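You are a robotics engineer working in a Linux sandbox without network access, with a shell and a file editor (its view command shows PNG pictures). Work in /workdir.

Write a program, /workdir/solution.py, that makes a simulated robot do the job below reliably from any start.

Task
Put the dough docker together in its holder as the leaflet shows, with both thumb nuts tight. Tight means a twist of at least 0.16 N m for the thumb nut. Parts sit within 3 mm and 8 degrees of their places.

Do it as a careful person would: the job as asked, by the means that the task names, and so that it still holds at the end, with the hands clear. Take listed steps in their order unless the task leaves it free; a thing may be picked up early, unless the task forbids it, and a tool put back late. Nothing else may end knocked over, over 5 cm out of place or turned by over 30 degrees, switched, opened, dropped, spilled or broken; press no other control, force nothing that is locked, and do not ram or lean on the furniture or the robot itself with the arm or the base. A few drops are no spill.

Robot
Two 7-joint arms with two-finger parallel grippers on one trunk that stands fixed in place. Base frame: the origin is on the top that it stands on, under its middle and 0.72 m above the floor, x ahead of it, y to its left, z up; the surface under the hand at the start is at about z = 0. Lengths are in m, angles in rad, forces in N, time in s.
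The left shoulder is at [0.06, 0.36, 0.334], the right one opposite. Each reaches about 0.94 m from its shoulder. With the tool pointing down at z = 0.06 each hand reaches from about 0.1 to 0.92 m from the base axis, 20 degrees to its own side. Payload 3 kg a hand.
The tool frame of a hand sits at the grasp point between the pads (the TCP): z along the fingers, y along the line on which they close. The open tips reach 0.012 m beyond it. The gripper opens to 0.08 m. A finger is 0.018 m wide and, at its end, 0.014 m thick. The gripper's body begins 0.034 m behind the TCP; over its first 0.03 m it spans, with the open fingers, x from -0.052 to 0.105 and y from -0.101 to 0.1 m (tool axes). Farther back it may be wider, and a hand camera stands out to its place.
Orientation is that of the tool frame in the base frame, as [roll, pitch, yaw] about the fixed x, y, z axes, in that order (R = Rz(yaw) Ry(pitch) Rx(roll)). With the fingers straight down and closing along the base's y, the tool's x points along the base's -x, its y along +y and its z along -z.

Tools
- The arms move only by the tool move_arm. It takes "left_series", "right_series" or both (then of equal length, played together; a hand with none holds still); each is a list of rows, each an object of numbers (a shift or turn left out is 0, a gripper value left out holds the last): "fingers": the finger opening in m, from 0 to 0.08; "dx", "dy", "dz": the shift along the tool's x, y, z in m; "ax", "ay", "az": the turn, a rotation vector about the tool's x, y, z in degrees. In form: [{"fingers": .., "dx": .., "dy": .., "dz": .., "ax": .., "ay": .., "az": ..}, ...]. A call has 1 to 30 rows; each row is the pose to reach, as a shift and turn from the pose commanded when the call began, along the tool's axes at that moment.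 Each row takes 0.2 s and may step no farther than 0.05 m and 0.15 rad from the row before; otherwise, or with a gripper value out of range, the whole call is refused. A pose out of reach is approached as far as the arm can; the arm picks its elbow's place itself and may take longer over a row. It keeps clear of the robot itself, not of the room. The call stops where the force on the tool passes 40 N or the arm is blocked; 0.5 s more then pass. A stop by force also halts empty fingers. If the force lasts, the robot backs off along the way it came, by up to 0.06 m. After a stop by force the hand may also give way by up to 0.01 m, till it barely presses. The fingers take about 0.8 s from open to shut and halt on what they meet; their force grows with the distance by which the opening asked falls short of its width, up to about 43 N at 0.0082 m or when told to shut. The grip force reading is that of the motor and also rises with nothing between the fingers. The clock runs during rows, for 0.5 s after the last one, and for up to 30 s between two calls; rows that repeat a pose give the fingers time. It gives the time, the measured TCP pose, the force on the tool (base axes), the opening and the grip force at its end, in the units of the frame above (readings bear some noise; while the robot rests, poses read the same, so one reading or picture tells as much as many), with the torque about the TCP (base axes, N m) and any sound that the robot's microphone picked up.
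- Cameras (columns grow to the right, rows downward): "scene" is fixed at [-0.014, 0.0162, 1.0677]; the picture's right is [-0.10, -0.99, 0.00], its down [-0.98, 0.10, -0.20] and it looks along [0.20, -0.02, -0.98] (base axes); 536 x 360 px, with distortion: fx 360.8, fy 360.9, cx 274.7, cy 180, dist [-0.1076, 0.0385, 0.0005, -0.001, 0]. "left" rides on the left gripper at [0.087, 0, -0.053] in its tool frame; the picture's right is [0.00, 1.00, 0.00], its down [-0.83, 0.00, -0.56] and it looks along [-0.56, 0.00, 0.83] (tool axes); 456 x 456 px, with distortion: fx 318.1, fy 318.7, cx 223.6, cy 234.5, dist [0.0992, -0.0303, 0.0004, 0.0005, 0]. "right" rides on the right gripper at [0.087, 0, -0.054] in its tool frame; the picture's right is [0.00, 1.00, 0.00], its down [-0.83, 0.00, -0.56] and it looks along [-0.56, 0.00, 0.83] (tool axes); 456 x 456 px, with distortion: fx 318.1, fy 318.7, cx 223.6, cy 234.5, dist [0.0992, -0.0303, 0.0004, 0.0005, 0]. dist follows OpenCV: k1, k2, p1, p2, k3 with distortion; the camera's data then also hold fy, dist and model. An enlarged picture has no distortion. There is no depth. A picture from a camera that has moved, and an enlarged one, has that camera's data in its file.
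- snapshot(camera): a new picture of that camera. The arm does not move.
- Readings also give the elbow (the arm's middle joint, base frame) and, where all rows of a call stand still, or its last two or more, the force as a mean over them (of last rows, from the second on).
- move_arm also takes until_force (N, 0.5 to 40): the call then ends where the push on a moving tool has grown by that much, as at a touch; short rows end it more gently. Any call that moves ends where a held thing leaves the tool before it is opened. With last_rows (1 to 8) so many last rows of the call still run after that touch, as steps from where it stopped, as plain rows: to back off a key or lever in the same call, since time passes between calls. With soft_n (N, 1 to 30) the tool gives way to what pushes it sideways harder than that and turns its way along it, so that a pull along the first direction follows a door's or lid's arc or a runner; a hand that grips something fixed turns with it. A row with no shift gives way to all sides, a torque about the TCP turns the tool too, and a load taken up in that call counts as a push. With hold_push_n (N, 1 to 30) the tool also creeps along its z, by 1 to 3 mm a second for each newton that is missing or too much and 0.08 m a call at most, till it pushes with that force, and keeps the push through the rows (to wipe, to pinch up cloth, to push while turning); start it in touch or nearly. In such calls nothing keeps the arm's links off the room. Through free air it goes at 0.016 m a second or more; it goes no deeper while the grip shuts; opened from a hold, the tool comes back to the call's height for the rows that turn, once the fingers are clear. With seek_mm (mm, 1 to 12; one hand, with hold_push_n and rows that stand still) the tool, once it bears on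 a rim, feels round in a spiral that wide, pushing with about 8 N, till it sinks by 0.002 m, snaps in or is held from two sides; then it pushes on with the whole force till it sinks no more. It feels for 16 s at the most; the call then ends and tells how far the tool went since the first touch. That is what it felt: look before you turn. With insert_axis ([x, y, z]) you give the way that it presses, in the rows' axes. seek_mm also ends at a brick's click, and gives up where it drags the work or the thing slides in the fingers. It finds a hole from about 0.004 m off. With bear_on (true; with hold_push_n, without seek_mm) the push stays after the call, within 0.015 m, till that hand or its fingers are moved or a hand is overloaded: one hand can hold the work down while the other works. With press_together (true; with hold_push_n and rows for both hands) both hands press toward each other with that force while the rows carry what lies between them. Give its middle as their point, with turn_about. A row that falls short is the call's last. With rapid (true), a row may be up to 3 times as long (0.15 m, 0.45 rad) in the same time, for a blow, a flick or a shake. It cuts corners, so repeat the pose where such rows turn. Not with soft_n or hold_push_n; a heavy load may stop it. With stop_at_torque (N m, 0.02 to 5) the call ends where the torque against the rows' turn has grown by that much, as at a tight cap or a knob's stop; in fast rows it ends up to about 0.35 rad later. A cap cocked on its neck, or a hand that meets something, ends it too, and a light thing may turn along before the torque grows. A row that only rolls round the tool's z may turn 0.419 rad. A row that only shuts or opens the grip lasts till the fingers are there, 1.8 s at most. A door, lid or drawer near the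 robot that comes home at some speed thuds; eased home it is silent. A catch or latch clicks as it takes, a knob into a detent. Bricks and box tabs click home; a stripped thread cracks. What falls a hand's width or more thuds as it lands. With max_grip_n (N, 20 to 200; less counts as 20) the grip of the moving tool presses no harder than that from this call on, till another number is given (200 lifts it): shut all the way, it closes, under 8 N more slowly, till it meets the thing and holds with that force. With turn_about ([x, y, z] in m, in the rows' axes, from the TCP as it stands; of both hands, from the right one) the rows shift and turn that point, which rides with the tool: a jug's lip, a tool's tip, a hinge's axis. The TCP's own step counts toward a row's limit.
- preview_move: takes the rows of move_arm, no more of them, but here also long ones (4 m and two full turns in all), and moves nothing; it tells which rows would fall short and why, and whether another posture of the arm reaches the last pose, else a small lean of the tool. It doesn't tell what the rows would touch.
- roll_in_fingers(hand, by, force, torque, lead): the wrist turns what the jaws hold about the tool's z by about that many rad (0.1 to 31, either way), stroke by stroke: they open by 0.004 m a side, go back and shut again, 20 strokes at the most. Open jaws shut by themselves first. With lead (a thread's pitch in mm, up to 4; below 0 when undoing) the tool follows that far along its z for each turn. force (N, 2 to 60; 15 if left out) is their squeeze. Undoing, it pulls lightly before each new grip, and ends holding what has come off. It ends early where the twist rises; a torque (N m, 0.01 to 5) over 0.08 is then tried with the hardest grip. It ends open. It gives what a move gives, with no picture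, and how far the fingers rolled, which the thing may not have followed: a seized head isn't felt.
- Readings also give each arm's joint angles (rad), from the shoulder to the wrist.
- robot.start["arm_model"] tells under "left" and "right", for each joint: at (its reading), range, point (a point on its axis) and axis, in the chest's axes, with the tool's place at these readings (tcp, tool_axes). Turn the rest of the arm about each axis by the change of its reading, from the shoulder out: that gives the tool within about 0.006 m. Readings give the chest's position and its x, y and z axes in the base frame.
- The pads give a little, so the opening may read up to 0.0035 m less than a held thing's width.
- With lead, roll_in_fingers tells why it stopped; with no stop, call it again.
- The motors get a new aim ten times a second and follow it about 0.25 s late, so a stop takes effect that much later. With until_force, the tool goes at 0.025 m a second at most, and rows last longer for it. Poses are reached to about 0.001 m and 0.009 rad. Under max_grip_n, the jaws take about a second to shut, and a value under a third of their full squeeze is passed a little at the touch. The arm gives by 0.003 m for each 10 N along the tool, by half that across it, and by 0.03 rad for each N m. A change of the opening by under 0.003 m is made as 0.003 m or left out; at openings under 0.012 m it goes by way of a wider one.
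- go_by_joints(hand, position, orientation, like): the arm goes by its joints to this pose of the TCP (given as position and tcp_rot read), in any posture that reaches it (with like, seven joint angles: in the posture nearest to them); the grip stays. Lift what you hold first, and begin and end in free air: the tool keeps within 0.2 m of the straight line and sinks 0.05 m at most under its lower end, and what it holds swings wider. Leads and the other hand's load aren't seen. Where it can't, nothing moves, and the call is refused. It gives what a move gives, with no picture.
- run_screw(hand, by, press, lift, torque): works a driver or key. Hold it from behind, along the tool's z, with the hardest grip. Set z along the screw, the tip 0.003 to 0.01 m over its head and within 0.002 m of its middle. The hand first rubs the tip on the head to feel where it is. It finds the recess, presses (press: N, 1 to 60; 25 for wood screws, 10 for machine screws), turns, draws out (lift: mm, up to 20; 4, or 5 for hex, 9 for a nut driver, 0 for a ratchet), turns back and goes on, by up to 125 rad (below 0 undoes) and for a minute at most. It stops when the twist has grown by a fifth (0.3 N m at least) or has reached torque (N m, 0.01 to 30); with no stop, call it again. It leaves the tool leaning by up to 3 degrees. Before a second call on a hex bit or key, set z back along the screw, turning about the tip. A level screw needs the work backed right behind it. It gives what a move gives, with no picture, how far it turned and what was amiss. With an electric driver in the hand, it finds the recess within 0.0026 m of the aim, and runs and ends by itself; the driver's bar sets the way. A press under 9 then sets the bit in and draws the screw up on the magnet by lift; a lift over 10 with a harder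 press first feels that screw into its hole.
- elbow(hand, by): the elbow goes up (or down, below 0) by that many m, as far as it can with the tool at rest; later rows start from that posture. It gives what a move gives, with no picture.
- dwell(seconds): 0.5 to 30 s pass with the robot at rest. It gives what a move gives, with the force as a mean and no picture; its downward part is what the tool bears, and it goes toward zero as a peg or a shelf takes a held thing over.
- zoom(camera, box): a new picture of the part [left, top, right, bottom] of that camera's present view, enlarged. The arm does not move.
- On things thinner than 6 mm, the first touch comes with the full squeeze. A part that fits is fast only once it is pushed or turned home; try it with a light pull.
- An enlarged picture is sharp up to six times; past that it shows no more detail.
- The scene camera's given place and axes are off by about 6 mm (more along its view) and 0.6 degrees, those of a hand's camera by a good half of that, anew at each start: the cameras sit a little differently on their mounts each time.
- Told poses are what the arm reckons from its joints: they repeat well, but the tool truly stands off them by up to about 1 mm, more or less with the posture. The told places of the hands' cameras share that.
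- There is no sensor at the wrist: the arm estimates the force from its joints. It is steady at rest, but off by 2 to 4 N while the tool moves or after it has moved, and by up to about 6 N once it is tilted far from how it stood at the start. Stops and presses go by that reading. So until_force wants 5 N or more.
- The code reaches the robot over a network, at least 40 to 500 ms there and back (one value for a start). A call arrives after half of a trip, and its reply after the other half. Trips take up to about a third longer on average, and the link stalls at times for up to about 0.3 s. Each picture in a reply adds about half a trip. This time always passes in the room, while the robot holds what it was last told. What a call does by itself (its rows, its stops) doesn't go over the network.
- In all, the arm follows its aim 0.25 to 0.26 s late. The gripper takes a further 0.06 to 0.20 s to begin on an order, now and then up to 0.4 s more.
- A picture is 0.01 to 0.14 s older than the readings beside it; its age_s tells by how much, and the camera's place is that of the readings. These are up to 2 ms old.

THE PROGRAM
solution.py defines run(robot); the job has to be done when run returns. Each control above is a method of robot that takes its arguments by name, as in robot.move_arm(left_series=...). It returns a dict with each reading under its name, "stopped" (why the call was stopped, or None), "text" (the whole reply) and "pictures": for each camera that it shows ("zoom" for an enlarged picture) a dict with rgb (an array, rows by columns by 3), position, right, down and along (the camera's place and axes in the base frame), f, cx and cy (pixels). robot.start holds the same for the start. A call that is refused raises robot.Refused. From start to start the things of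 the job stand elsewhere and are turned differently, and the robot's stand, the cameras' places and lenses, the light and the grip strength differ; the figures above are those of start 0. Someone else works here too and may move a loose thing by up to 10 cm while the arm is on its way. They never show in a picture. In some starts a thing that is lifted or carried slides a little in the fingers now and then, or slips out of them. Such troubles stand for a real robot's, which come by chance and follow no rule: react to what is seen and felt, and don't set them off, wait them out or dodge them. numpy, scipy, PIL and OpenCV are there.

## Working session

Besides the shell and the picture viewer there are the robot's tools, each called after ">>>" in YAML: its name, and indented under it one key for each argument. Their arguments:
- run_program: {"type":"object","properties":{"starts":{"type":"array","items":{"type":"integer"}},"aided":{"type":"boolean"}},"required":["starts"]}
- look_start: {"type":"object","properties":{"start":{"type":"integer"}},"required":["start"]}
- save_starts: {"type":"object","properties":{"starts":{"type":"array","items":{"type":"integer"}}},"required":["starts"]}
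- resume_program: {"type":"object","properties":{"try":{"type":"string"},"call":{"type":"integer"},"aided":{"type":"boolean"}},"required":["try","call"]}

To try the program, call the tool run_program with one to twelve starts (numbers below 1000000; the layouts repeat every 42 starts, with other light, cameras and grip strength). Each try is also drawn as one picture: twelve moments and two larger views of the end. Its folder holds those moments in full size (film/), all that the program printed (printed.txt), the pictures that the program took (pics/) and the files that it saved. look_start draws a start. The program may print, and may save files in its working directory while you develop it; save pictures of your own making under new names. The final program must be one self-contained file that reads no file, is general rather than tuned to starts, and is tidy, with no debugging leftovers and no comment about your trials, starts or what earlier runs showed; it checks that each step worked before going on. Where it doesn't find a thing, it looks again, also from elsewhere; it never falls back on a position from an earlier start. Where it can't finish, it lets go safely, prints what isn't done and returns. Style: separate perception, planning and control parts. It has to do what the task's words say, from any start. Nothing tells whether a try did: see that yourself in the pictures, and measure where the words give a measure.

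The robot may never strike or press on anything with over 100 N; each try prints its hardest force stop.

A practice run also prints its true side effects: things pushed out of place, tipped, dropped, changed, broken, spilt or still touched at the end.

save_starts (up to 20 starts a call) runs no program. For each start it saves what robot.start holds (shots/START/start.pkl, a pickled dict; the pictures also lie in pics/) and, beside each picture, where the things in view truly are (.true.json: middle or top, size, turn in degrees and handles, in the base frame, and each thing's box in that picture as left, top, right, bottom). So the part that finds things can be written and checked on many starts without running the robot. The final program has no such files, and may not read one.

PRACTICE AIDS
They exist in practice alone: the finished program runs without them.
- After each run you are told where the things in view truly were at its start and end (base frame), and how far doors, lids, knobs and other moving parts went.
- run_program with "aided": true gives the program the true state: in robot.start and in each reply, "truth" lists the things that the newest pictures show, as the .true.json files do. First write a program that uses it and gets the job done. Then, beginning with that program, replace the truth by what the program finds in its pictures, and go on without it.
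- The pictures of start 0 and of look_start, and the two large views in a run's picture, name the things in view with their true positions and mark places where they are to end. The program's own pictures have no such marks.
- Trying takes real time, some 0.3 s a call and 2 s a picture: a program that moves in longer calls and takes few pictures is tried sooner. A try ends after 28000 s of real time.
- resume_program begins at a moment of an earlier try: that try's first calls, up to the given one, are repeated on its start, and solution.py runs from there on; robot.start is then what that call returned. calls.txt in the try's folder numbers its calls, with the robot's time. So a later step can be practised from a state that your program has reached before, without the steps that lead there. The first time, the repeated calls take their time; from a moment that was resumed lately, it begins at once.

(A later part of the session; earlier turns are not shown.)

```bash
cd /workdir && wc src/*.py && cat src/g_job.py
```

```text
   89   360  2784 src/a_common.py
  205  1175  8713 src/b_models.py
  216  1390 11162 src/c_vision.py
  259  1638 13221 src/d_survey.py
  429  2933 22934 src/e_plan.py
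  180   950  8808 src/f_control.py
  585  3043 28117 src/g_job.py
 1963 11489 95739 total


# ======================================================================================
# The job
# ======================================================================================

ORDER = ("collar", *("wheel", "spacer") * 5, "wheel", "collar", "plate", "nut", "nut")
AXLE_LENGTH = 0.1445
PLATE_DEPTH = 0.010
LOOSE_NUT_RISE = 0.0116
TWIST_WANTED = 0.22
STATIONS = (("right", 0.42, -0.28, 15), ("right", 0.22, -0.28, 30), ("right", 0.22, -0.04, 30),
            ("left", 0.42, -0.02, 15), ("left", 0.42, 0.22, 15), ("left", 0.22, 0.22, 30))
STATION_HEIGHT, UNSEEN_BEYOND = 0.45, 0.65
SPANS = {"collar": 0.014, "spacer": 0.013, "wheel": 0.03, "plate": 0.041, "nut": 0.016}
SURE = 0.75


class Bench:
    """The two hands, and what is known of the things on the top."""

    def __init__(self, robot):
        self.frame, self.columns, self.parts = None, cKDTree([-UP]), []
        unseen = Room([Block(Pose([UNSEEN_BEYOND + 1, 0, 0]), (1, 2), 0, 2.0)], self.columns)
        self.hands = {side: Hand(robot, side, unseen) for side in SIDES}
        self.models = {side: hand.model for side, hand in self.hands.items()}
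        self.active = None
        self.to_do = list(ORDER)
        self.stack_depth, self.nuts_on = AXLE_LENGTH, []
        self.strain = {}

    def other(self, side):
        return self.hands[SIDES[1 - SIDES.index(side)]]

    def use(self, side):
        """The hand of this side, once the other one is out of its way."""
        self.other(side).park()
        self.active = side
        return self.hands[side]

    def stud(self, index):
        return self.frame @ Pose([index * STUD_SPAN * MM, 0, 0])

    def rooms(self, without=None):
        top = self.frame.t[2] - self.stack_depth + 0.02 * bool(self.nuts_on)
        blocks = robot_blocks(self.models.values()) + wall_blocks(self.frame) + holder_blocks(self.frame, top)
        blocks += [block_of(part) for part in self.parts if part is not without]
        return {side: Room(blocks, self.columns, self.other(side).parked_balls) for side in SIDES}

    def station_views(self, side, x, y, tilt, count=3):
        hand = self.use(side)
        R = pointing_down(0, tilt * DEG)
        pose = Pose((x, y, STATION_HEIGHT) - R @ hand.camera.t, R)
        if not hand.travel(pose):
            return []
        if hand.width < WIDEST - 5 * MM:
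            hand.open()
        views = [hand.look_wide()]
        for shift in ((0.045, 0, 0), (0, 0.045, 0))[:count - 1]:
            hand.move(pose.shifted(shift))
            views.append(hand.look_wide())
        return views

    def survey(self):
        """Looks the top over, calibrates both cameras on the frame, and maps parts and obstacles."""
        groups = [(station[0], self.station_views(*station)) for station in STATIONS]
        views = [view for _, group in groups for view in group]
        self.take_holder(views)
        self.calibrate_cameras()
        for side, group in groups:
            for view in group:
                view.camera = view.told @ self.hands[side].mount
        at_axle = Pose(self.frame.t, pointing_down(0)).at_height(0.135)
        self.strain = {side: float(shortfall(model.solve([at_axle])[1][0], 0.2)) for side, model in self.models.items()}
        raised = np.vstack([raised_points(group) for _, group in groups if group])
        known = robot_blocks(self.models.values()) + wall_blocks(self.frame) + holder_blocks(self.frame, 0.0)
        self.note(parts_in_all(views))
        self.columns = cKDTree(columns_under(raised, known + [block_of(part) for part in self.parts if part.score > 0.8]))
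        for hand in self.hands.values():
            hand.room = Room(wall_blocks(self.frame), self.columns)

    def take_holder(self, views):
        holder = find_holder(views)
        if holder.score < 0.3:
            raise GaveUp("the holder is not in sight")
        self.frame = holder.pose

    def frame_shape(self):
        depth = self.stack_depth / MM
        bare = [min(45.0, depth), 40.0 if depth > Stud.LENGTH - 3 else depth]
        return Frame([0 if index in self.nuts_on else length for index, length in enumerate(bare)])

    def frame_view(self, hand, radius):
        return hand.look_at(self.frame @ (np.array([STUD_SPAN / 2, 0, -12]) * MM), radius)

    def sight_frame(self, hand, wanted):
        """Views of the studs from several sides, with the fit of the frame in each."""
        inward = -1 if hand.side == "left" else 1
        views, frames = [], []
        for distance, yaw, tilt in ((0.17, 0, 10), (0.3, 0, 20), (0.15, 45, 30), (0.13, 90, 0), (0.13, 40, -5), (0.13, -15, 0)):
            middle = self.frame @ np.array([STUD_SPAN * MM / 2, 0, 0])
            pose = hand.aimed_at(middle, distance, inward * yaw * DEG, tilt * DEG)
            if not views and not hand.travel(pose.at_height(max(pose.t[2], TRAVEL_HEIGHT))):
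                continue
            if not hand.move(pose):
                continue
            view = self.frame_view(hand, 0.05 if views else 0.06)
            fit = find_frame(view, self.frame_shape(), self.frame, rough=not views)
            if fit.score > 0.4:
                views.append(view)
                frames.append(fit.pose)
                self.frame = frames[0]
            if len(views) == wanted:
                break
        return views, frames

    def calibrate_camera(self, hand):
        """Finds how a hand's camera sits on its mount. Returns the frame as that hand then sees it, or None."""
        hand.mount = Pose()
        views, frames = self.sight_frame(hand, 6)
        if len(views) < 3:
            return None
        hand.mount, self.frame, miss = calibrate(views, frames)
        hand.tip_height = self.frame.t[2]
        return self.frame if miss < 0.6 * MM else None

    def calibrate_cameras(self):
        for _ in range(3):
            left, right = (self.calibrate_camera(self.use(side)) for side in SIDES)
            if left and right and np.linalg.norm(left.t - right.t) < 4 * MM:
                return
            self.find_holder_again()
        raise GaveUp("the cameras do not agree on where the frame's studs are")

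    def find_holder_again(self):
        self.take_holder([view for station in STATIONS for view in self.station_views(*station, count=2)])

    def refit_frame(self, hand):
        """Measures the frame anew, for it has play in its holder. Returns whether it is in sight."""
        guess = self.frame.at_height(hand.tip_height)
        for radius in (0.004, 0.02):
            fit = locate(self.frame_view(hand, 0.04 + radius), self.frame_shape(), [guess], radius,
                         (0.005, 0.005, 0.0003, 0.015, 0.015, 0.03))
            if fit.score > 0.45:
                self.frame = fit.pose
                return True
        return False

    def recover_frame(self):
        """Finds the frame again, in case its holder was moved."""
        self.find_holder_again()
        if not self.sight_frame(self.hands[self.active], 1)[0]:
            raise GaveUp("the frame's studs are not in sight")

    def note(self, sightings):
        """Takes in parts that were seen; they replace what was thought to be in their places.

        Returns whether any of them is news.
        """
        news = False
        for seen in sightings:
            if within(self.frame.inverse() @ seen.pose.t, HOLDER):
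                continue
            same = [part for part in self.parts if overlap(part, seen) or overlap(seen, part)]
            if len(same) == 1 and same[0].kind == seen.kind:
                news |= differs(same[0], seen.pose)
                same[0].pose, same[0].score = seen.pose, max(seen.score, same[0].score)
            elif seen.score > 0.8 or not same:
                self.parts = [part for part in self.parts if part not in same] + [seen]
                news = True
        return news

    def glance(self, hand):
        return self.note([part for part in parts_in(hand.look_wide()) if part.score > SURE])

    def lacks(self, kind):
        """Whether fewer parts of this kind are known than are still to be put on."""
        return sum(part.kind == kind and part.score > SURE for part in self.parts) < self.to_do.count(kind)

    def search(self, kind):
        """Looks from one station after another, the nearest first, until no part of this kind is lacking."""
        here = self.hands[self.active].pose.t[:2]
        for station in sorted(STATIONS, key=lambda station: (station[0] != self.active, np.linalg.norm(here - station[1:3]))):
            if self.lacks(kind):
                self.note(parts_in_all(self.station_views(*station)))


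class Fetcher:
    """Finds a part on the top and brings it up in one hand."""

    def __init__(self, bench):
        self.bench = bench
        self.failed, self.searched = [], set()

    def choose(self, kind):
        """The part to take next: a sure one near the axle, where the room shrinks as the stack grows."""
        bench = self.bench
        if bench.lacks(kind) and (kind not in self.searched or not any(part.kind == kind for part in bench.parts)):
            bench.search(kind)
            self.searched.add(kind)
        parts = [part for part in bench.parts if part.kind == kind]
        if not parts:
            raise GaveUp(f"no {kind} is in sight")
        return min(parts, key=lambda part: (part.score < SURE, part.snags, np.linalg.norm(part.pose.t[:2] - bench.frame.t[:2])))

    def best_way(self, part):
        """A reach at which to take a part, or one with a shift by which to slide it out first; None if there is neither.

        A wheel's pins give no hold to a hand that leans far.
        """
        bench, rooms = self.bench, self.bench.rooms(part)

        def effort(grasp):
            return grasp.cost + bench.strain[grasp.side] + 0.1 * (grasp.side != bench.active)

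        grasp = min(plan_grasps(part, bench.models, rooms, self.failed), key=effort, default=None)
        if part.score > SURE and (grasp is None or (part.kind == "wheel" and not is_upright(grasp.pose))):
            return plan_slide(part, bench.models, rooms, self.failed) or (grasp, None)
        return grasp, None

    def fetch(self, kind):
        """Returns the hand that holds a part of this kind, and the part's pose in the tool's frame."""
        bench = self.bench
        for _ in range(24):
            part = self.choose(kind)
            planned, (reach, shift) = part.pose, self.best_way(part)
            if reach is None:
                self.pass_over(part)
            elif self.hover(reach) and not bench.glance(bench.hands[reach.side]):
                hand = bench.hands[reach.side]
                if shift is not None:
                    self.slide(part, planned, reach, shift)
                elif self.close_on(part, planned, reach):
                    bench.parts.remove(part)
                    hand.load, held = kind, hand.pose.inverse() @ part.pose
                    return hand, held.shifted((0, -held.t[1], 0))
                hand.rise(TRAVEL_HEIGHT)
                hand.open()
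                bench.glance(hand)
        raise GaveUp(f"no {kind} could be picked up")

    def pass_over(self, part):
        """Lets others of its kind go before a part that cannot be reached; in the end, failed ways get a new chance."""
        part.snags += 1
        if part.score < SURE or part.snags > 5:
            self.forget(part)
        elif part.snags > 3:
            self.failed.clear()

    def forget(self, part):
        self.bench.parts.remove(part)
        self.searched.discard(part.kind)

    def hover(self, reach):
        """Goes above a reach with open fingers. Returns whether the arm came there."""
        hand = self.bench.use(reach.side)
        hand.rise(TRAVEL_HEIGHT, WIDEST)
        if hand.width < WIDEST - 5 * MM:
            hand.open()
        there = hand.travel(backed_off(reach.pose, TRAVEL_HEIGHT), reach.angles)
        if not there:
            self.failed.append(reach)
        return there

    def measure(self, hand, part):
        """Measures a part from close by. Returns whether it is there."""
        view = hand.look_at(part.pose.t, SPANS[part.kind] + 0.008)
        guesses = [part.pose.turned(yaw * DEG * UP) for yaw in ((-5, 0, 5) if part.shape.period else (0,))]
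        fit = locate(view, part.shape, guesses, 0.008, (0.01, 0.01, 0.001, 0.01, 0.01, 0.1))
        moved = fit.pose.t - part.pose.t
        least = 0.35 if np.linalg.norm(moved) < 3 * MM else 0.55
        there = fit.score > least * part.shape.usual_score and abs(moved[2]) < 3 * MM
        if there:
            part.pose = fit.pose
        return there

    def close_on(self, part, planned, grasp):
        """Grips a part with a grasp made for it at the pose `planned`. Returns whether it is between the fingers."""
        hand = self.bench.hands[grasp.side]
        if not hand.sink(backed_off(follow(grasp.pose, part, planned), grasp.pose.t[2] + 0.03), grasp.opening):
            self.failed.append(grasp)
            return False
        if not self.measure(hand, part):
            self.failed.append(grasp)
            self.forget(part)
            return False
        pose = follow(grasp.pose, part, planned)
        hand.feel(backed_off(pose, pose.t[2] + 0.022), pose)
        if hand.is_at(pose, 2.5 * MM):
            hand.grip()
            if hand.holds(part.kind) or (part.kind == "wheel" and not is_upright(pose) and hand.width > 0.03):
                return True
            hand.open(grasp.opening)
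        part.snags += 1
        if part.snags > 1 or not (hand.stopped or hand.is_at(pose, 0.005)):
            self.failed.append(grasp)
        return False

    def slide(self, part, planned, reach, shift):
        """Drags or pushes a part over the top to where there is room to take it."""
        hand, pose = self.bench.hands[reach.side], follow(reach.pose, part, planned)
        if reach.closes:
            ready = self.close_on(part, planned, reach)
        else:
            hand.open(reach.opening)
            ready = hand.sink(backed_off(pose, pose.t[2] + 0.015)) and hand.feel(pose)
            self.failed.append(reach)
        if ready:
            start = hand.pose
            if not hand.feel(start.shifted(shift * (1 if reach.closes else 1 + 0.005 / np.linalg.norm(shift))), force=12):
                self.failed.append(reach)
            part.pose = part.pose.shifted((hand.pose.t - start.t) * (1, 1, 0))
            if reach.closes:
                hand.open(reach.opening)
            else:
                hand.move(hand.pose.shifted(-0.004 * shift / np.linalg.norm(shift)))

    def put_down(self, hand, held):
        """Lays what a hand holds on an open place, from where it can be taken afresh."""
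        bench, kind, up = self.bench, hand.load, held.R[:, 2]
        tilt = np.clip(np.arctan2(up[0], -up[2]), -25 * DEG, 44 * DEG)
        tried = []
        for rest in plan_rests(kind, hand.side, hand.model, bench.rooms()[hand.side], tilt):
            if len(tried) == 6 or any(np.linalg.norm(rest.pose.t - other.pose.t) < 0.05 for other in tried):
                continue
            tried.append(rest)
            if hand.travel(backed_off(rest.pose, TRAVEL_HEIGHT), rest.angles) and hand.sink(backed_off(rest.pose, 0.04)):
                hand.feel(rest.pose, force=6)
                lying = hand.pose @ held
                bench.parts.append(Part(kind, upright([*lying.t[:2], SHAPES[kind].height * MM], lying.yaw), SURE + 0.01))
                hand.open(rest.opening)
                hand.rise(TRAVEL_HEIGHT)
                return
        raise GaveUp(f"there is no room to put down the {kind}")


class Assembler:
    """Puts the parts in their places, one after another, and checks each."""

    def __init__(self, bench):
        self.bench, self.fetcher = bench, Fetcher(bench)
        self.held = None
        self.trim = {side: np.zeros(3) for side in SIDES}

    def seat(self, kind, stud, phase):
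        """The pose in which a part is to end."""
        bench = self.bench
        frame = upright(bench.stud(stud).t, bench.frame.yaw + phase)
        depth = Stud.LENGTH * MM if kind == "plate" else bench.stack_depth
        if kind == "plate":
            frame = Pose((bench.stud(0).t + bench.stud(1).t) / 2, frame.R)
        return frame.shifted((SHAPES[kind].height * MM - depth) * UP)

    def tool_for(self, kind, goal):
        """The tool pose that puts the held part at the goal, with the fingers across the frame."""
        period = SHAPES[kind].period or 1e-3
        tool = goal @ self.held.inverse()
        off = wrap(self.bench.frame.yaw - heading(tool))
        return tool.turned(period * np.round(off / period) * UP, goal.t)

    def suits(self, hand, tool):
        """Whether the part lies in the fingers so that the hand can lower it at this pose."""
        return (is_upright(tool) and abs(self.held.t[0]) < 0.014
                and hand.model.solve([tool.at_height(TRAVEL_HEIGHT), tool.at_height(0.135)])[1].min() > 0.03)

    def lookout(self, tool):
        """A pose with these axes from which the camera sees both studs below a held part."""
        ahead = turn(heading(tool) * UP) @ np.array([0.04 + 0.08 * tilt_of(tool), 0, 0])
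        return Pose(self.bench.frame.t + ahead, tool.R).at_height(TRAVEL_HEIGHT)

    def measure_held(self, hand):
        """Measures how the part lies in the fingers now."""
        shape, guess = SHAPES[hand.load], hand.pose @ self.held
        for reach in (0.008, 0.014):
            view = hand.look_at(guess.t, SPANS[hand.load] + reach)
            fit = locate(view, shape, [guess], reach, (0.004, 0.004, 0.002, 0.1, 0.1, 0.1))
            if fit.score > 0.45 * shape.usual_score:
                self.held = hand.pose.inverse() @ fit.pose
                return

    def sight_studs(self, hand):
        """Measures the frame from the lookout, or from beside it. Returns whether it is in sight."""
        lookout = hand.pose
        return self.bench.refit_frame(hand) or any(hand.move(lookout.shifted(shift)) and self.bench.refit_frame(hand)
                                                   for shift in ((0.02, 0.02, 0), (0.02, -0.02, 0.02)))

    def line_up(self, hand, seat):
        """Brings the held part just over the tip. Returns whether the hand could do so."""
        kind = hand.load
        for gap in (0.015, 0.005):
            self.measure_held(hand)
            above = self.tool_for(kind, seat.at_height(self.bench.frame.t[2] + SHAPES[kind].height * MM + gap))
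            if not (self.suits(hand, above) and hand.move(above, step=Hand.GENTLE_STEP)):
                return False
        return True

    def lower(self, hand, seat):
        """Lowers the held part as far as the hand can go with it. Returns whether it went that far.

        Where the part catches at the start of its close fit, the hand tries again a little aside.
        """
        kind, frame = hand.load, self.bench.frame
        seated = self.tool_for(kind, seat).shifted(self.trim[hand.side])
        end = seated.at_height(max(seated.t[2] + 1.5 * MM, deepest_over_studs(seated, frame)))
        gate = seated.t[2] + frame.t[2] + SHAPES[kind].height * MM - seat.t[2]
        gate -= 0.0 if kind in ("plate", "nut") else Stud.LENGTH * MM
        enough = gate - 2.8 * MM if kind == "nut" else end.t[2] + 2.5 * MM
        if not hand.feel(end.at_height(gate + 2.5 * MM)):
            return False
        for aside in (np.zeros(3), *(1 * MM * turn(step * 144 * DEG * UP)[:, 0] for step in range(5))):
            hand.home_in(end.shifted(aside).at_height(gate + 2.5 * MM))
            hand.feel(end.shifted(aside))
            if hand.pose.t[2] < enough:
                self.trim[hand.side] += 0.5 * aside
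                return True
            hand.move(hand.pose.at_height(gate + 2.5 * MM))
        return False

    def thread(self, hand, stud, phase):
        """Carries the held part to its stud, lowers it and lets go. Returns whether it came to that."""
        bench, kind = self.bench, hand.load
        for _ in range(3):
            tool = self.tool_for(kind, self.seat(kind, stud, phase))
            if not (self.suits(hand, tool) and hand.travel(self.lookout(tool))):
                break
            if not self.sight_studs(hand):
                self.fetcher.put_down(hand, self.held)
                bench.recover_frame()
                return False
            seat = self.seat(kind, stud, phase)
            if self.line_up(hand, seat) and self.lower(hand, seat):
                hand.open(WIDTHS[kind] + SPARE_OPENING)
                return True
            print(f"the {kind} does not go on; trying again")
            hand.move(hand.pose.at_height(max(hand.pose.t[2], bench.frame.t[2] + 0.03)), step=0.005)
        bench.strain[hand.side] += 1.0 if is_upright(tool) else 0.0
        self.fetcher.put_down(hand, self.held)
        return False

    def measure_placed(self, hand, kind, guess, play):
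        """The fit of a part on its stud, which may be up to `play` above or below the guess."""
        view = hand.look_at(guess.t, SPANS[kind] + 0.006 + play)
        shape = SHAPES[kind]
        guesses = [guess.shifted(rise * UP).turned(yaw * UP) for rise in np.arange(-play, play + 1e-4, 1.5 * MM)
                   for yaw in (shape.yaws - 12 * DEG if kind == "wheel" else (0,))]
        best = sorted(guesses, key=lambda pose: -fit_score(view, shape, pose, 3.0))[:3]
        return max((locate(view, shape, [pose], 0.002, (0.001, 0.001, 0.002, 0.03, 0.03, 0.1), tries=1) for pose in best),
                   key=lambda fit: fit.score)

    def inspect(self, hand, kind, seat):
        """The pose of a part that is seen to be down on its seat, or None if no view shows it there."""
        hand.rise(self.bench.frame.t[2] + 0.05, WIDEST)
        for yaw in (None, 25, -25):
            if yaw is not None:
                pose = hand.aimed_at(seat.t, 0.22, self.bench.frame.yaw + yaw * DEG, 0.0)
                if not hand.travel(pose.at_height(TRAVEL_HEIGHT)):
                    continue
            fit = self.measure_placed(hand, kind, seat, 3 * MM)
            if fit.score > 0.45 * SHAPES[kind].usual_score and abs(fit.pose.t[2] - seat.t[2]) < 3.5 * MM:
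                return fit.pose
        return None

    def put_on(self, kind, stud, phase=0.0):
        """Sets a part of this kind on a stud. Returns the hand that did it and where the part is seen."""
        bench = self.bench
        for _ in range(10):
            try:
                hand, self.held = self.fetcher.fetch(kind)
                if not self.thread(hand, stud, phase):
                    continue
            except Slipped as slip:
                print(slip)
                hand = bench.hands[bench.active]
                hand.open()
            if np.linalg.norm((hand.pose.t - bench.stud(stud).t)[:2]) < 0.06:
                seat = self.seat(kind, stud, phase)
                placed = self.inspect(hand, kind, seat.at_height(bench.frame.t[2] + LOOSE_NUT_RISE) if kind == "nut" else seat)
                if placed:
                    return hand, placed
            self.fetcher.searched.discard(kind)
            hand.rise(TRAVEL_HEIGHT)
            bench.glance(hand)
        raise GaveUp(f"the {kind} could not be put in its place")

    def stagger(self, hand, seat):
        """Turns a wheel on the axle until its pins point as the leaflet shows. Returns whether they are seen to."""
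        bench = self.bench
        for allowed in np.array([3, 3, 3, 5, 5, 6]) * DEG:
            wheel = self.inspect(hand, "wheel", seat)
            if wheel is None or abs(wrap(wheel.yaw - seat.yaw, Wheel.PITCH)) < allowed:
                return wheel is not None
            nudge = plan_nudge(wheel, seat, hand.side, hand.model, bench.rooms()[hand.side])
            if nudge is None or not hand.travel(backed_off(nudge[0].pose, TRAVEL_HEIGHT), nudge[0].angles):
                hand = bench.use(bench.other(hand.side).side)
                hand.travel(self.lookout(Pose(R=pointing_down(bench.frame.yaw))))
                continue
            way = nudge[1]
            hand.grip()
            if hand.sink(backed_off(way[0], way[0].t[2] + 0.012)) and hand.feel(way[0]):
                hand.feel(*way[1:3], force=6)
                hand.move(way[3], step=0.005)
            hand.rise(bench.frame.t[2] + 0.05)
            hand.open()
        return False

    def regrip_nut(self, hand, nut, back, force):
        """Winds the open hand back, centres it on the nut and grips. Returns the nut's pose."""
        if back:
            hand.roll(back)
        for _ in range(3):
            fit = self.measure_placed(hand, "nut", nut, 1.5 * MM)
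            if fit.score > 0.4:
                hand.move(Pose(fit.pose.t + 1 * MM * UP, pointing_down(heading(hand.pose))))
                hand.grip(force)
                return upright(fit.pose.t)
            hand.roll(0.4)
        raise GaveUp("the nut is not in sight on its stud")

    def tighten(self, hand, nut, seat):
        """Turns a nut down in a grip that slips before the thread can suffer. Returns the twist that it bears.

        Slipping fingers shake the wheels round, so the last turns go step by step and end when the twist rises.
        The twist reading is rough, so it has to pass the mark twice, with no long free run in between.
        """
        opening, passed = WIDTHS["nut"] + 0.01, []
        hand.move(Pose(nut.t + 1 * MM * UP, pointing_down(heading(hand.pose))), opening=opening, step=0.005)
        for _ in range(30):
            back, forth = hand.room_to_roll()
            nut = self.regrip_nut(hand, nut, back if forth < 1.5 else 0.0, Hand.NUT_GRIP)
            if nut.t[2] > seat.t[2] + 2.8 * MM:
                hand.roll(hand.room_to_roll()[1], lead=THREAD_LEAD, press=0.5 * MM)
                hand.open(opening)
                continue
            if hand.roll_until_twist(TWIST_WANTED) > 2.5:
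                passed.clear()
            twist = hand.let_go_twist(opening)
            passed += [twist] * (twist > TWIST_WANTED)
            if len(passed) == 2:
                return min(passed)
        raise GaveUp("a nut does not come tight")

    def assemble(self):
        bench, wheel_seat = self.bench, None
        while bench.to_do:
            kind = bench.to_do[0]
            if kind == "nut":
                stud = 1 - len(bench.nuts_on)
                hand, nut = self.put_on(kind, stud)
                bench.nuts_on.append(stud)
                print(f"nut tight with {self.tighten(hand, nut, self.seat(kind, stud, 0.0)):.2f} N m")
            else:
                phase = Wheel.PITCH / 2 * (kind == "wheel" and bench.to_do.count(kind) % 2)
                hand, _ = self.put_on(kind, 0, phase)
                if kind == "wheel":
                    wheel_seat = self.seat(kind, 0, phase)
                if wheel_seat and kind != "plate" and not self.stagger(hand, wheel_seat) and kind != "wheel":
                    print(f"Not done: the pins of wheel {6 - bench.to_do.count('wheel')} are not seen to point as they should.")
                bench.stack_depth = PLATE_DEPTH if kind == "plate" else bench.stack_depth - SHAPES[kind].height * MM
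            bench.to_do.pop(0)

    def clear_hands(self):
        """Puts down what a hand still holds, and draws both hands away."""
        for hand in self.bench.hands.values():
            try:
                if hand.load:
                    self.fetcher.put_down(hand, self.held)
            except (GaveUp, Slipped) as trouble:
                print(trouble)
                hand.load = None
                hand.feel(hand.pose.at_height(0.02), force=6)
            if hand.width < WIDEST - 5 * MM:
                hand.open(min(hand.width + SPARE_OPENING, WIDEST))
            hand.rise(TRAVEL_HEIGHT)


def run(robot):
    bench = Bench(robot)
    assembler = Assembler(bench)
    try:
        bench.survey()
        assembler.assemble()
    except (GaveUp, robot.Refused) as trouble:
        print(f"Not done, because {trouble}. Still to do: {', '.join(bench.to_do)}.")
    finally:
        assembler.clear_hands()
```

```bash
cd /workdir && cat src/d_survey.py
```

```text
# ======================================================================================
# Perception: what lies and stands on the top
# ======================================================================================

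@dataclass(eq=False)
class Part:
    kind: str
    pose: Pose
    score: float
    snags: int = 0

    @property
    def shape(self):
        return SHAPES[self.kind]

    @property
    def astray(self):
        """Whether it lies otherwise than flat on the top."""
        return self.pose.lean > 8 * DEG or self.pose.t[2] > (self.shape.height + 4) * MM


def past_fingers(view):
    """The mask of the pixels that the open fingers leave free."""
    columns, rows = np.meshgrid(*((np.arange(n) - c) / view.f for n, c in zip(view.size, view.centre)))
    return (rows < 0.23) | ((np.abs(columns) < 0.28) & (rows < 0.5))


def looks_like(view, kind, pose):
    """Whether a part at this pose has the colour of its kind, and a dark hole."""
    shape = SHAPES[kind]
    hole = np.array([shape.half * MM if kind == "plate" else 0.0, 0.0, 0.0])
    face = view.project(pose @ (hole + circle(8.7, 0)[0] * MM))
    red, blue, bright = np.median(sample(view.tints, face)[:, 0], axis=0)
    rim, inside = (np.median(sample(view.image, pixels).max(axis=2))
                   for pixels in (face, view.project(pose @ (hole + circle(0.5 * shape.bore, 0)[0] * MM))))
    if kind == "spacer":
        return red > 0.4 and blue > -0.45
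    if kind == "collar":
        return blue < -0.3 and 0.03 < red < -0.55 * blue
    darkest = {"wheel": -0.1, "nut": -0.9, "plate": -3.0}[kind]
    return np.hypot(red, blue) < 0.2 and bright > darkest and inside < 0.93 * rim


class Plan:
    """A wide view redrawn as seen from straight above, true to scale on the level plane at height z."""
    STEP = 1.4 * MM

    def __init__(self, view, z):
        self.z = z
        height = view.camera.t[2] - z
        rays = view.rays([(u, v) for u in (0, view.size[0]) for v in (0, view.centre[1] + 0.5 * view.f)])
        corners = np.clip(rays[:, :2] / np.maximum(-rays[:, 2:], 1e-3), -1.1, 1.1) * height + view.camera.t[:2]
        self.corner = corners.min(axis=0)
        self.count = tuple((np.ptp(corners, axis=0) / self.STEP + 8).astype(int).tolist())
        cells = np.array([[self.STEP, 0, self.corner[0]], [0, self.STEP, self.corner[1]], [0, 0, 1]])
        self.to_pixels = view.plane_map(z) @ cells
        self.valid = cv2.erode(self.redraw(past_fingers(view).astype(np.float32)), np.ones((5, 5), np.uint8)) > 0.99
        blur = 0.4 * self.STEP * view.f / height
        image = cv2.GaussianBlur(view.image, (0, 0), blur) if blur > 0.6 else view.image
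        self.field = Slopes(self.redraw(image), 0.8, self.valid).field * self.valid[..., None]

    def redraw(self, image):
        return cv2.warpPerspective(image, self.to_pixels, self.count, flags=cv2.WARP_INVERSE_MAP | cv2.INTER_LINEAR)

    def matches(self, shape, least=0.3):
        """The poses at which the edges look like the shape's from above."""
        points, tangents = shape.edges(UP)
        maps = np.array([match_map(self.field, (turned @ points)[:, :2] / self.STEP,
                                   (turned @ np.cross(tangents, UP))[:, :2], np.zeros(2))
                         for turned in (upright(np.zeros(3), yaw) for yaw in shape.yaws)])
        best = maps.max(axis=0)
        peaks = np.argwhere((best > least) & self.valid & (best == cv2.dilate(best, np.ones((11, 11), np.uint8))))
        return [upright([*(self.corner + self.STEP * np.array([column, row])), self.z],
                        shape.yaws[maps[:, row, column].argmax()]) for row, column in peaks]


LYING = (5 * MM, 5 * MM, 0.4 * MM, 0.003, 0.003, 0.1)


def overlap(one, other):
    """Whether two sightings cannot be two parts that lie side by side."""
    return gap(other, one.pose.t[None])[0] < 0.5 * one.shape.radius * MM


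def gap(part, points):
    """The level distances of points from a part's outline, below zero inside it."""
    local = np.abs(part.pose.inverse() @ np.c_[points[:, :2], np.full(len(points), part.pose.t[2])]) / MM
    reach = Wheel.REACH if part.kind == "wheel" else part.shape.radius
    return (np.hypot(np.maximum(0, local[:, 0] - (Plate.half if part.kind == "plate" else 0)), local[:, 1]) - reach) * MM


def differs(part, pose):
    """Whether a pose is further from a part's than two sightings of it would be."""
    spin = wrap(pose.yaw - part.pose.yaw, part.shape.period) if part.shape.period else 0.0
    return bool(np.linalg.norm((pose.t - part.pose.t)[:2]) > 6 * MM or abs(spin) > 8 * DEG)


def best_apart(parts):
    """The best of the sightings that leave each other room."""
    kept = []
    for part in sorted(parts, key=lambda part: -part.score):
        if not any(overlap(part, other) or overlap(other, part) for other in kept):
            kept.append(part)
    return kept


def parts_in(view):
    """The parts that seem to lie flat on the top in one wide view."""
    plans, found = {}, []
    for kind, shape in SHAPES.items():
        z = shape.height * MM
        plans[z] = plans.get(z) or Plan(view, z)
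        for pose in plans[z].matches(shape):
            if looks_like(view, kind, pose):
                fit = refine(view, shape, pose, pose, LYING, reaches=(2, 1.5), blur=0.8)
                found.append(Part(kind, fit.pose, fit.score / shape.usual_score))
    return best_apart(part for part in found if part.score > 0.55)


def parts_in_all(views):
    """The parts that several wide views agree on; a score is the mean over a part's three best views."""
    sightings = [part for view in views for part in parts_in(view)]
    merged = []
    for part in best_apart(sightings):
        scores = sorted(other.score for other in sightings
                        if other.kind == part.kind and np.linalg.norm(other.pose.t - part.pose.t) < 5 * MM)
        merged.append(Part(part.kind, part.pose, sum(scores[-3:]) / 3))
    return [part for part in merged if part.score > 0.28]


def new_spots(before, view, kind, known):
    """Where a view shows something of a kind's colour that an earlier view from there did not.

    What lies within the hull of the `known` points is left out.
    """
    shift, near = before.plane_map(0.01) @ np.linalg.inv(view.plane_map(0.01)), np.ones((3, 3), np.uint8)
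    old = cv2.warpPerspective(before.tints, shift, view.image.shape[1::-1], flags=cv2.WARP_INVERSE_MAP | cv2.INTER_LINEAR,
                              borderMode=cv2.BORDER_REPLICATE)
    change = view.tints - np.clip(view.tints, cv2.erode(old, near), cv2.dilate(old, near))
    red, blue, brighter = view.tints[..., 0], view.tints[..., 1], change[..., 2]
    grey = np.hypot(red, blue) < 0.3
    coloured = {"spacer": (red > 0.35) & (red > -1.6 * blue), "collar": (blue < -0.3) & (red < -0.55 * blue),
                "wheel": grey & (brighter > 0), "plate": grey & (brighter < 0), "nut": grey}[kind]
    edged = cv2.blur(np.linalg.norm(view.slopes(1.0).field, axis=2), (5, 5)) > 0.4
    new = ((np.linalg.norm(change, axis=2) > 0.2) & coloured & edged & past_fingers(view)).astype(np.uint8)
    cv2.fillConvexPoly(new, cv2.convexHull(view.project(known).astype(np.int32)), 0)
    new = cv2.dilate(cv2.morphologyEx(new, cv2.MORPH_OPEN, np.ones((2, 2), np.uint8)), np.ones((7, 7), np.uint8))
    _, _, stats, middles = cv2.connectedComponentsWithStats(new)
    return [view.on_level(middle, 0.012) for middle in middles[1:][stats[1:, cv2.CC_STAT_AREA] > 150]]


def attitudes(shape):
    """Axes with which a part may lie, about 25 degrees apart."""
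    return [turn(lean * turn(towards * UP)[:, 0]) @ turn(yaw * UP)
            for lean in np.arange(0, 91 if shape.reversible else 181, 22.5) * DEG
            for towards in np.linspace(0, 2 * np.pi, max(1, round(14 * np.sin(lean))), endpoint=False)
            for yaw in shape.yaws[::2]]


def stray_in(views, kind, spot):
    """The part, lying anyhow near a spot, that enlarged views from several sides agree on best."""
    shape = SHAPES[kind]
    guesses = [placed(shape, spot, R) for R in attitudes(shape)]
    poses = [locate(view.shrunk(3), shape, guesses, 0.025, (0.005, 0.005, 0.005, 0.3, 0.3, 0.3), tries=10).pose for view in views]
    found = []
    for pose, view in zip(poses, views):
        sight = middle_of(shape, pose) - view.camera.t
        guesses = [pose.shifted(sight * (z - middle_of(shape, pose)[2]) / sight[2]) for z in np.arange(0.004, 0.05, 0.003)]
        guess = max(guesses, key=lambda guess: sum(fit_score(other.shrunk(3), shape, guess) for other in views))
        fits = [locate(other, shape, [guess], 0.003, (0.002, 0.002, 0.001, 0.1, 0.1, 0.1)) for other in views]
        best = max(fits, key=lambda fit: fit.score).pose
        best = turned_over(shape, best) if shape.reversible and best.R[2, 2] < 0 else best
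        found.append(Part(kind, best, np.mean(sorted(fit.score for fit in fits)[-3:]) / shape.usual_score))
    return max(found, key=lambda part: part.score)


class Grid:
    """Square cells over the part of the top that the arms reach."""
    LOW, HIGH = np.array([-0.16, -0.72]), np.array([0.92, 0.72])

    def __init__(self, step):
        self.step = step
        self.count = tuple(np.ceil((self.HIGH - self.LOW) / step).astype(int).tolist())
        self.to_top = np.array([[step, 0, self.LOW[0]], [0, step, self.LOW[1]], [0, 0, 1]])
        self.cells = self.LOW + step * np.dstack(np.meshgrid(*map(np.arange, self.count)))

    def redraw(self, view, image, z):
        """An image of a view as it falls on the cells of the level plane at height z."""
        ahead = view.camera.inverse() @ np.dstack([self.cells, np.full(self.cells.shape[:2], z)])
        return (ahead[..., 2] > 0) * cv2.warpPerspective(image.astype(np.float32), view.plane_map(z) @ self.to_top,
                                                        self.count, flags=cv2.WARP_INVERSE_MAP | cv2.INTER_LINEAR)


HOLDER = ((-0.044, 0.206), 0.039)
SLOT = ((-0.014, 0.066), 0.014)
TIP_HEIGHT = 0.164


def within(points, box, margin=0.0):
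    (back, front), half = box
    return (points[..., 0] > back - margin) & (points[..., 0] < front + margin) & (np.abs(points[..., 1]) < half + margin)


def find_holder(views):
    """A rough pose of the frame, from the holder's long patch of wood with the slot at one end."""
    grid = Grid(4 * MM)
    wood, seen = 0.0, 0.0
    for view in views:
        red, blue = view.tints[..., 0], view.tints[..., 1]
        free = past_fingers(view)
        wood += grid.redraw(view, free & (red > 0.18) & (blue < -0.18) & (red < -1.6 * blue), 0.018)
        seen += grid.redraw(view, free, 0.018)
    wood = ((wood / np.maximum(seen, 1)) ** 2).astype(np.float32)
    around = grid.step * np.dstack(np.meshgrid(*[np.arange(-60, 61)] * 2, 0)).reshape(121, 121, 3)
    best = Fit(Pose(), -1.0)
    for yaw in np.arange(0, 360, 3) * DEG:
        local = around @ turn(yaw * UP)
        slot = within(local, SLOT)
        board = within(local, HOLDER) & ~slot
        rim = within(local, HOLDER, 0.016) & ~within(local, HOLDER)
        pattern = board / board.sum() - 0.7 * rim / rim.sum() - 0.3 * slot / slot.sum()
        _, score, _, (column, row) = cv2.minMaxLoc(cv2.filter2D(wood, -1, pattern, borderType=cv2.BORDER_CONSTANT))
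        if score > best.score:
            best = Fit(upright([*grid.cells[row, column], TIP_HEIGHT], yaw), score)
    return best


def raised_points(views):
    """Points on whatever stands above the top, by sweeping level planes through views taken side by side."""
    def patch(image):
        return cv2.blur(image, (7, 7))

    first, others = views[0], views[1:]
    greys = [cv2.GaussianBlur(view.image.mean(axis=2), (0, 0), 0.8) for view in views]
    mean = patch(greys[0])
    spread = np.maximum(patch(greys[0] ** 2) - mean ** 2, 0)
    grain = 4 * np.quantile(spread, 0.2) + 2e-5
    eye = first.camera.t[2]
    levels = eye - 1 / np.linspace(1 / (eye + 0.03), 1 / (eye - 0.29), 100)
    free = past_fingers(first).astype(np.float32)
    likeness = np.ones((len(levels), *mean.shape), np.float32)
    for alike, z in zip(likeness, levels):
        for view, grey in zip(others, greys[1:]):
            shift = view.plane_map(z) @ np.linalg.inv(first.plane_map(z))
            moved, there = (cv2.warpPerspective(image, shift, mean.shape[::-1], flags=cv2.WARP_INVERSE_MAP | cv2.INTER_LINEAR)
                            for image in (grey, free))
            moved_mean = patch(moved)
            shared = patch(moved * greys[0]) - moved_mean * mean
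            np.minimum(alike, (patch(there) > 0.99) * 2 * shared / (spread + patch(moved ** 2) - moved_mean ** 2 + grain), out=alike)
    level, best = likeness.argmax(axis=0), likeness.max(axis=0)
    for index, alike in enumerate(likeness):
        alike[np.abs(level - index) <= 3] = 0
    sure = (best > 0.8) & (1 - likeness.max(axis=0) > 2 * (1 - best)) & (patch(free) > 0.99) & (level < len(levels) - 1)
    steady = np.where(sure, 16 * (level + 10), 0).astype(np.int16)
    cv2.filterSpeckles(steady, 0, 40, 16)
    rows, columns = np.nonzero((steady > 0) & (levels[level] > 0.028))
    return first.on_level(np.c_[columns, rows], levels[level[rows, columns]][:, None])
```

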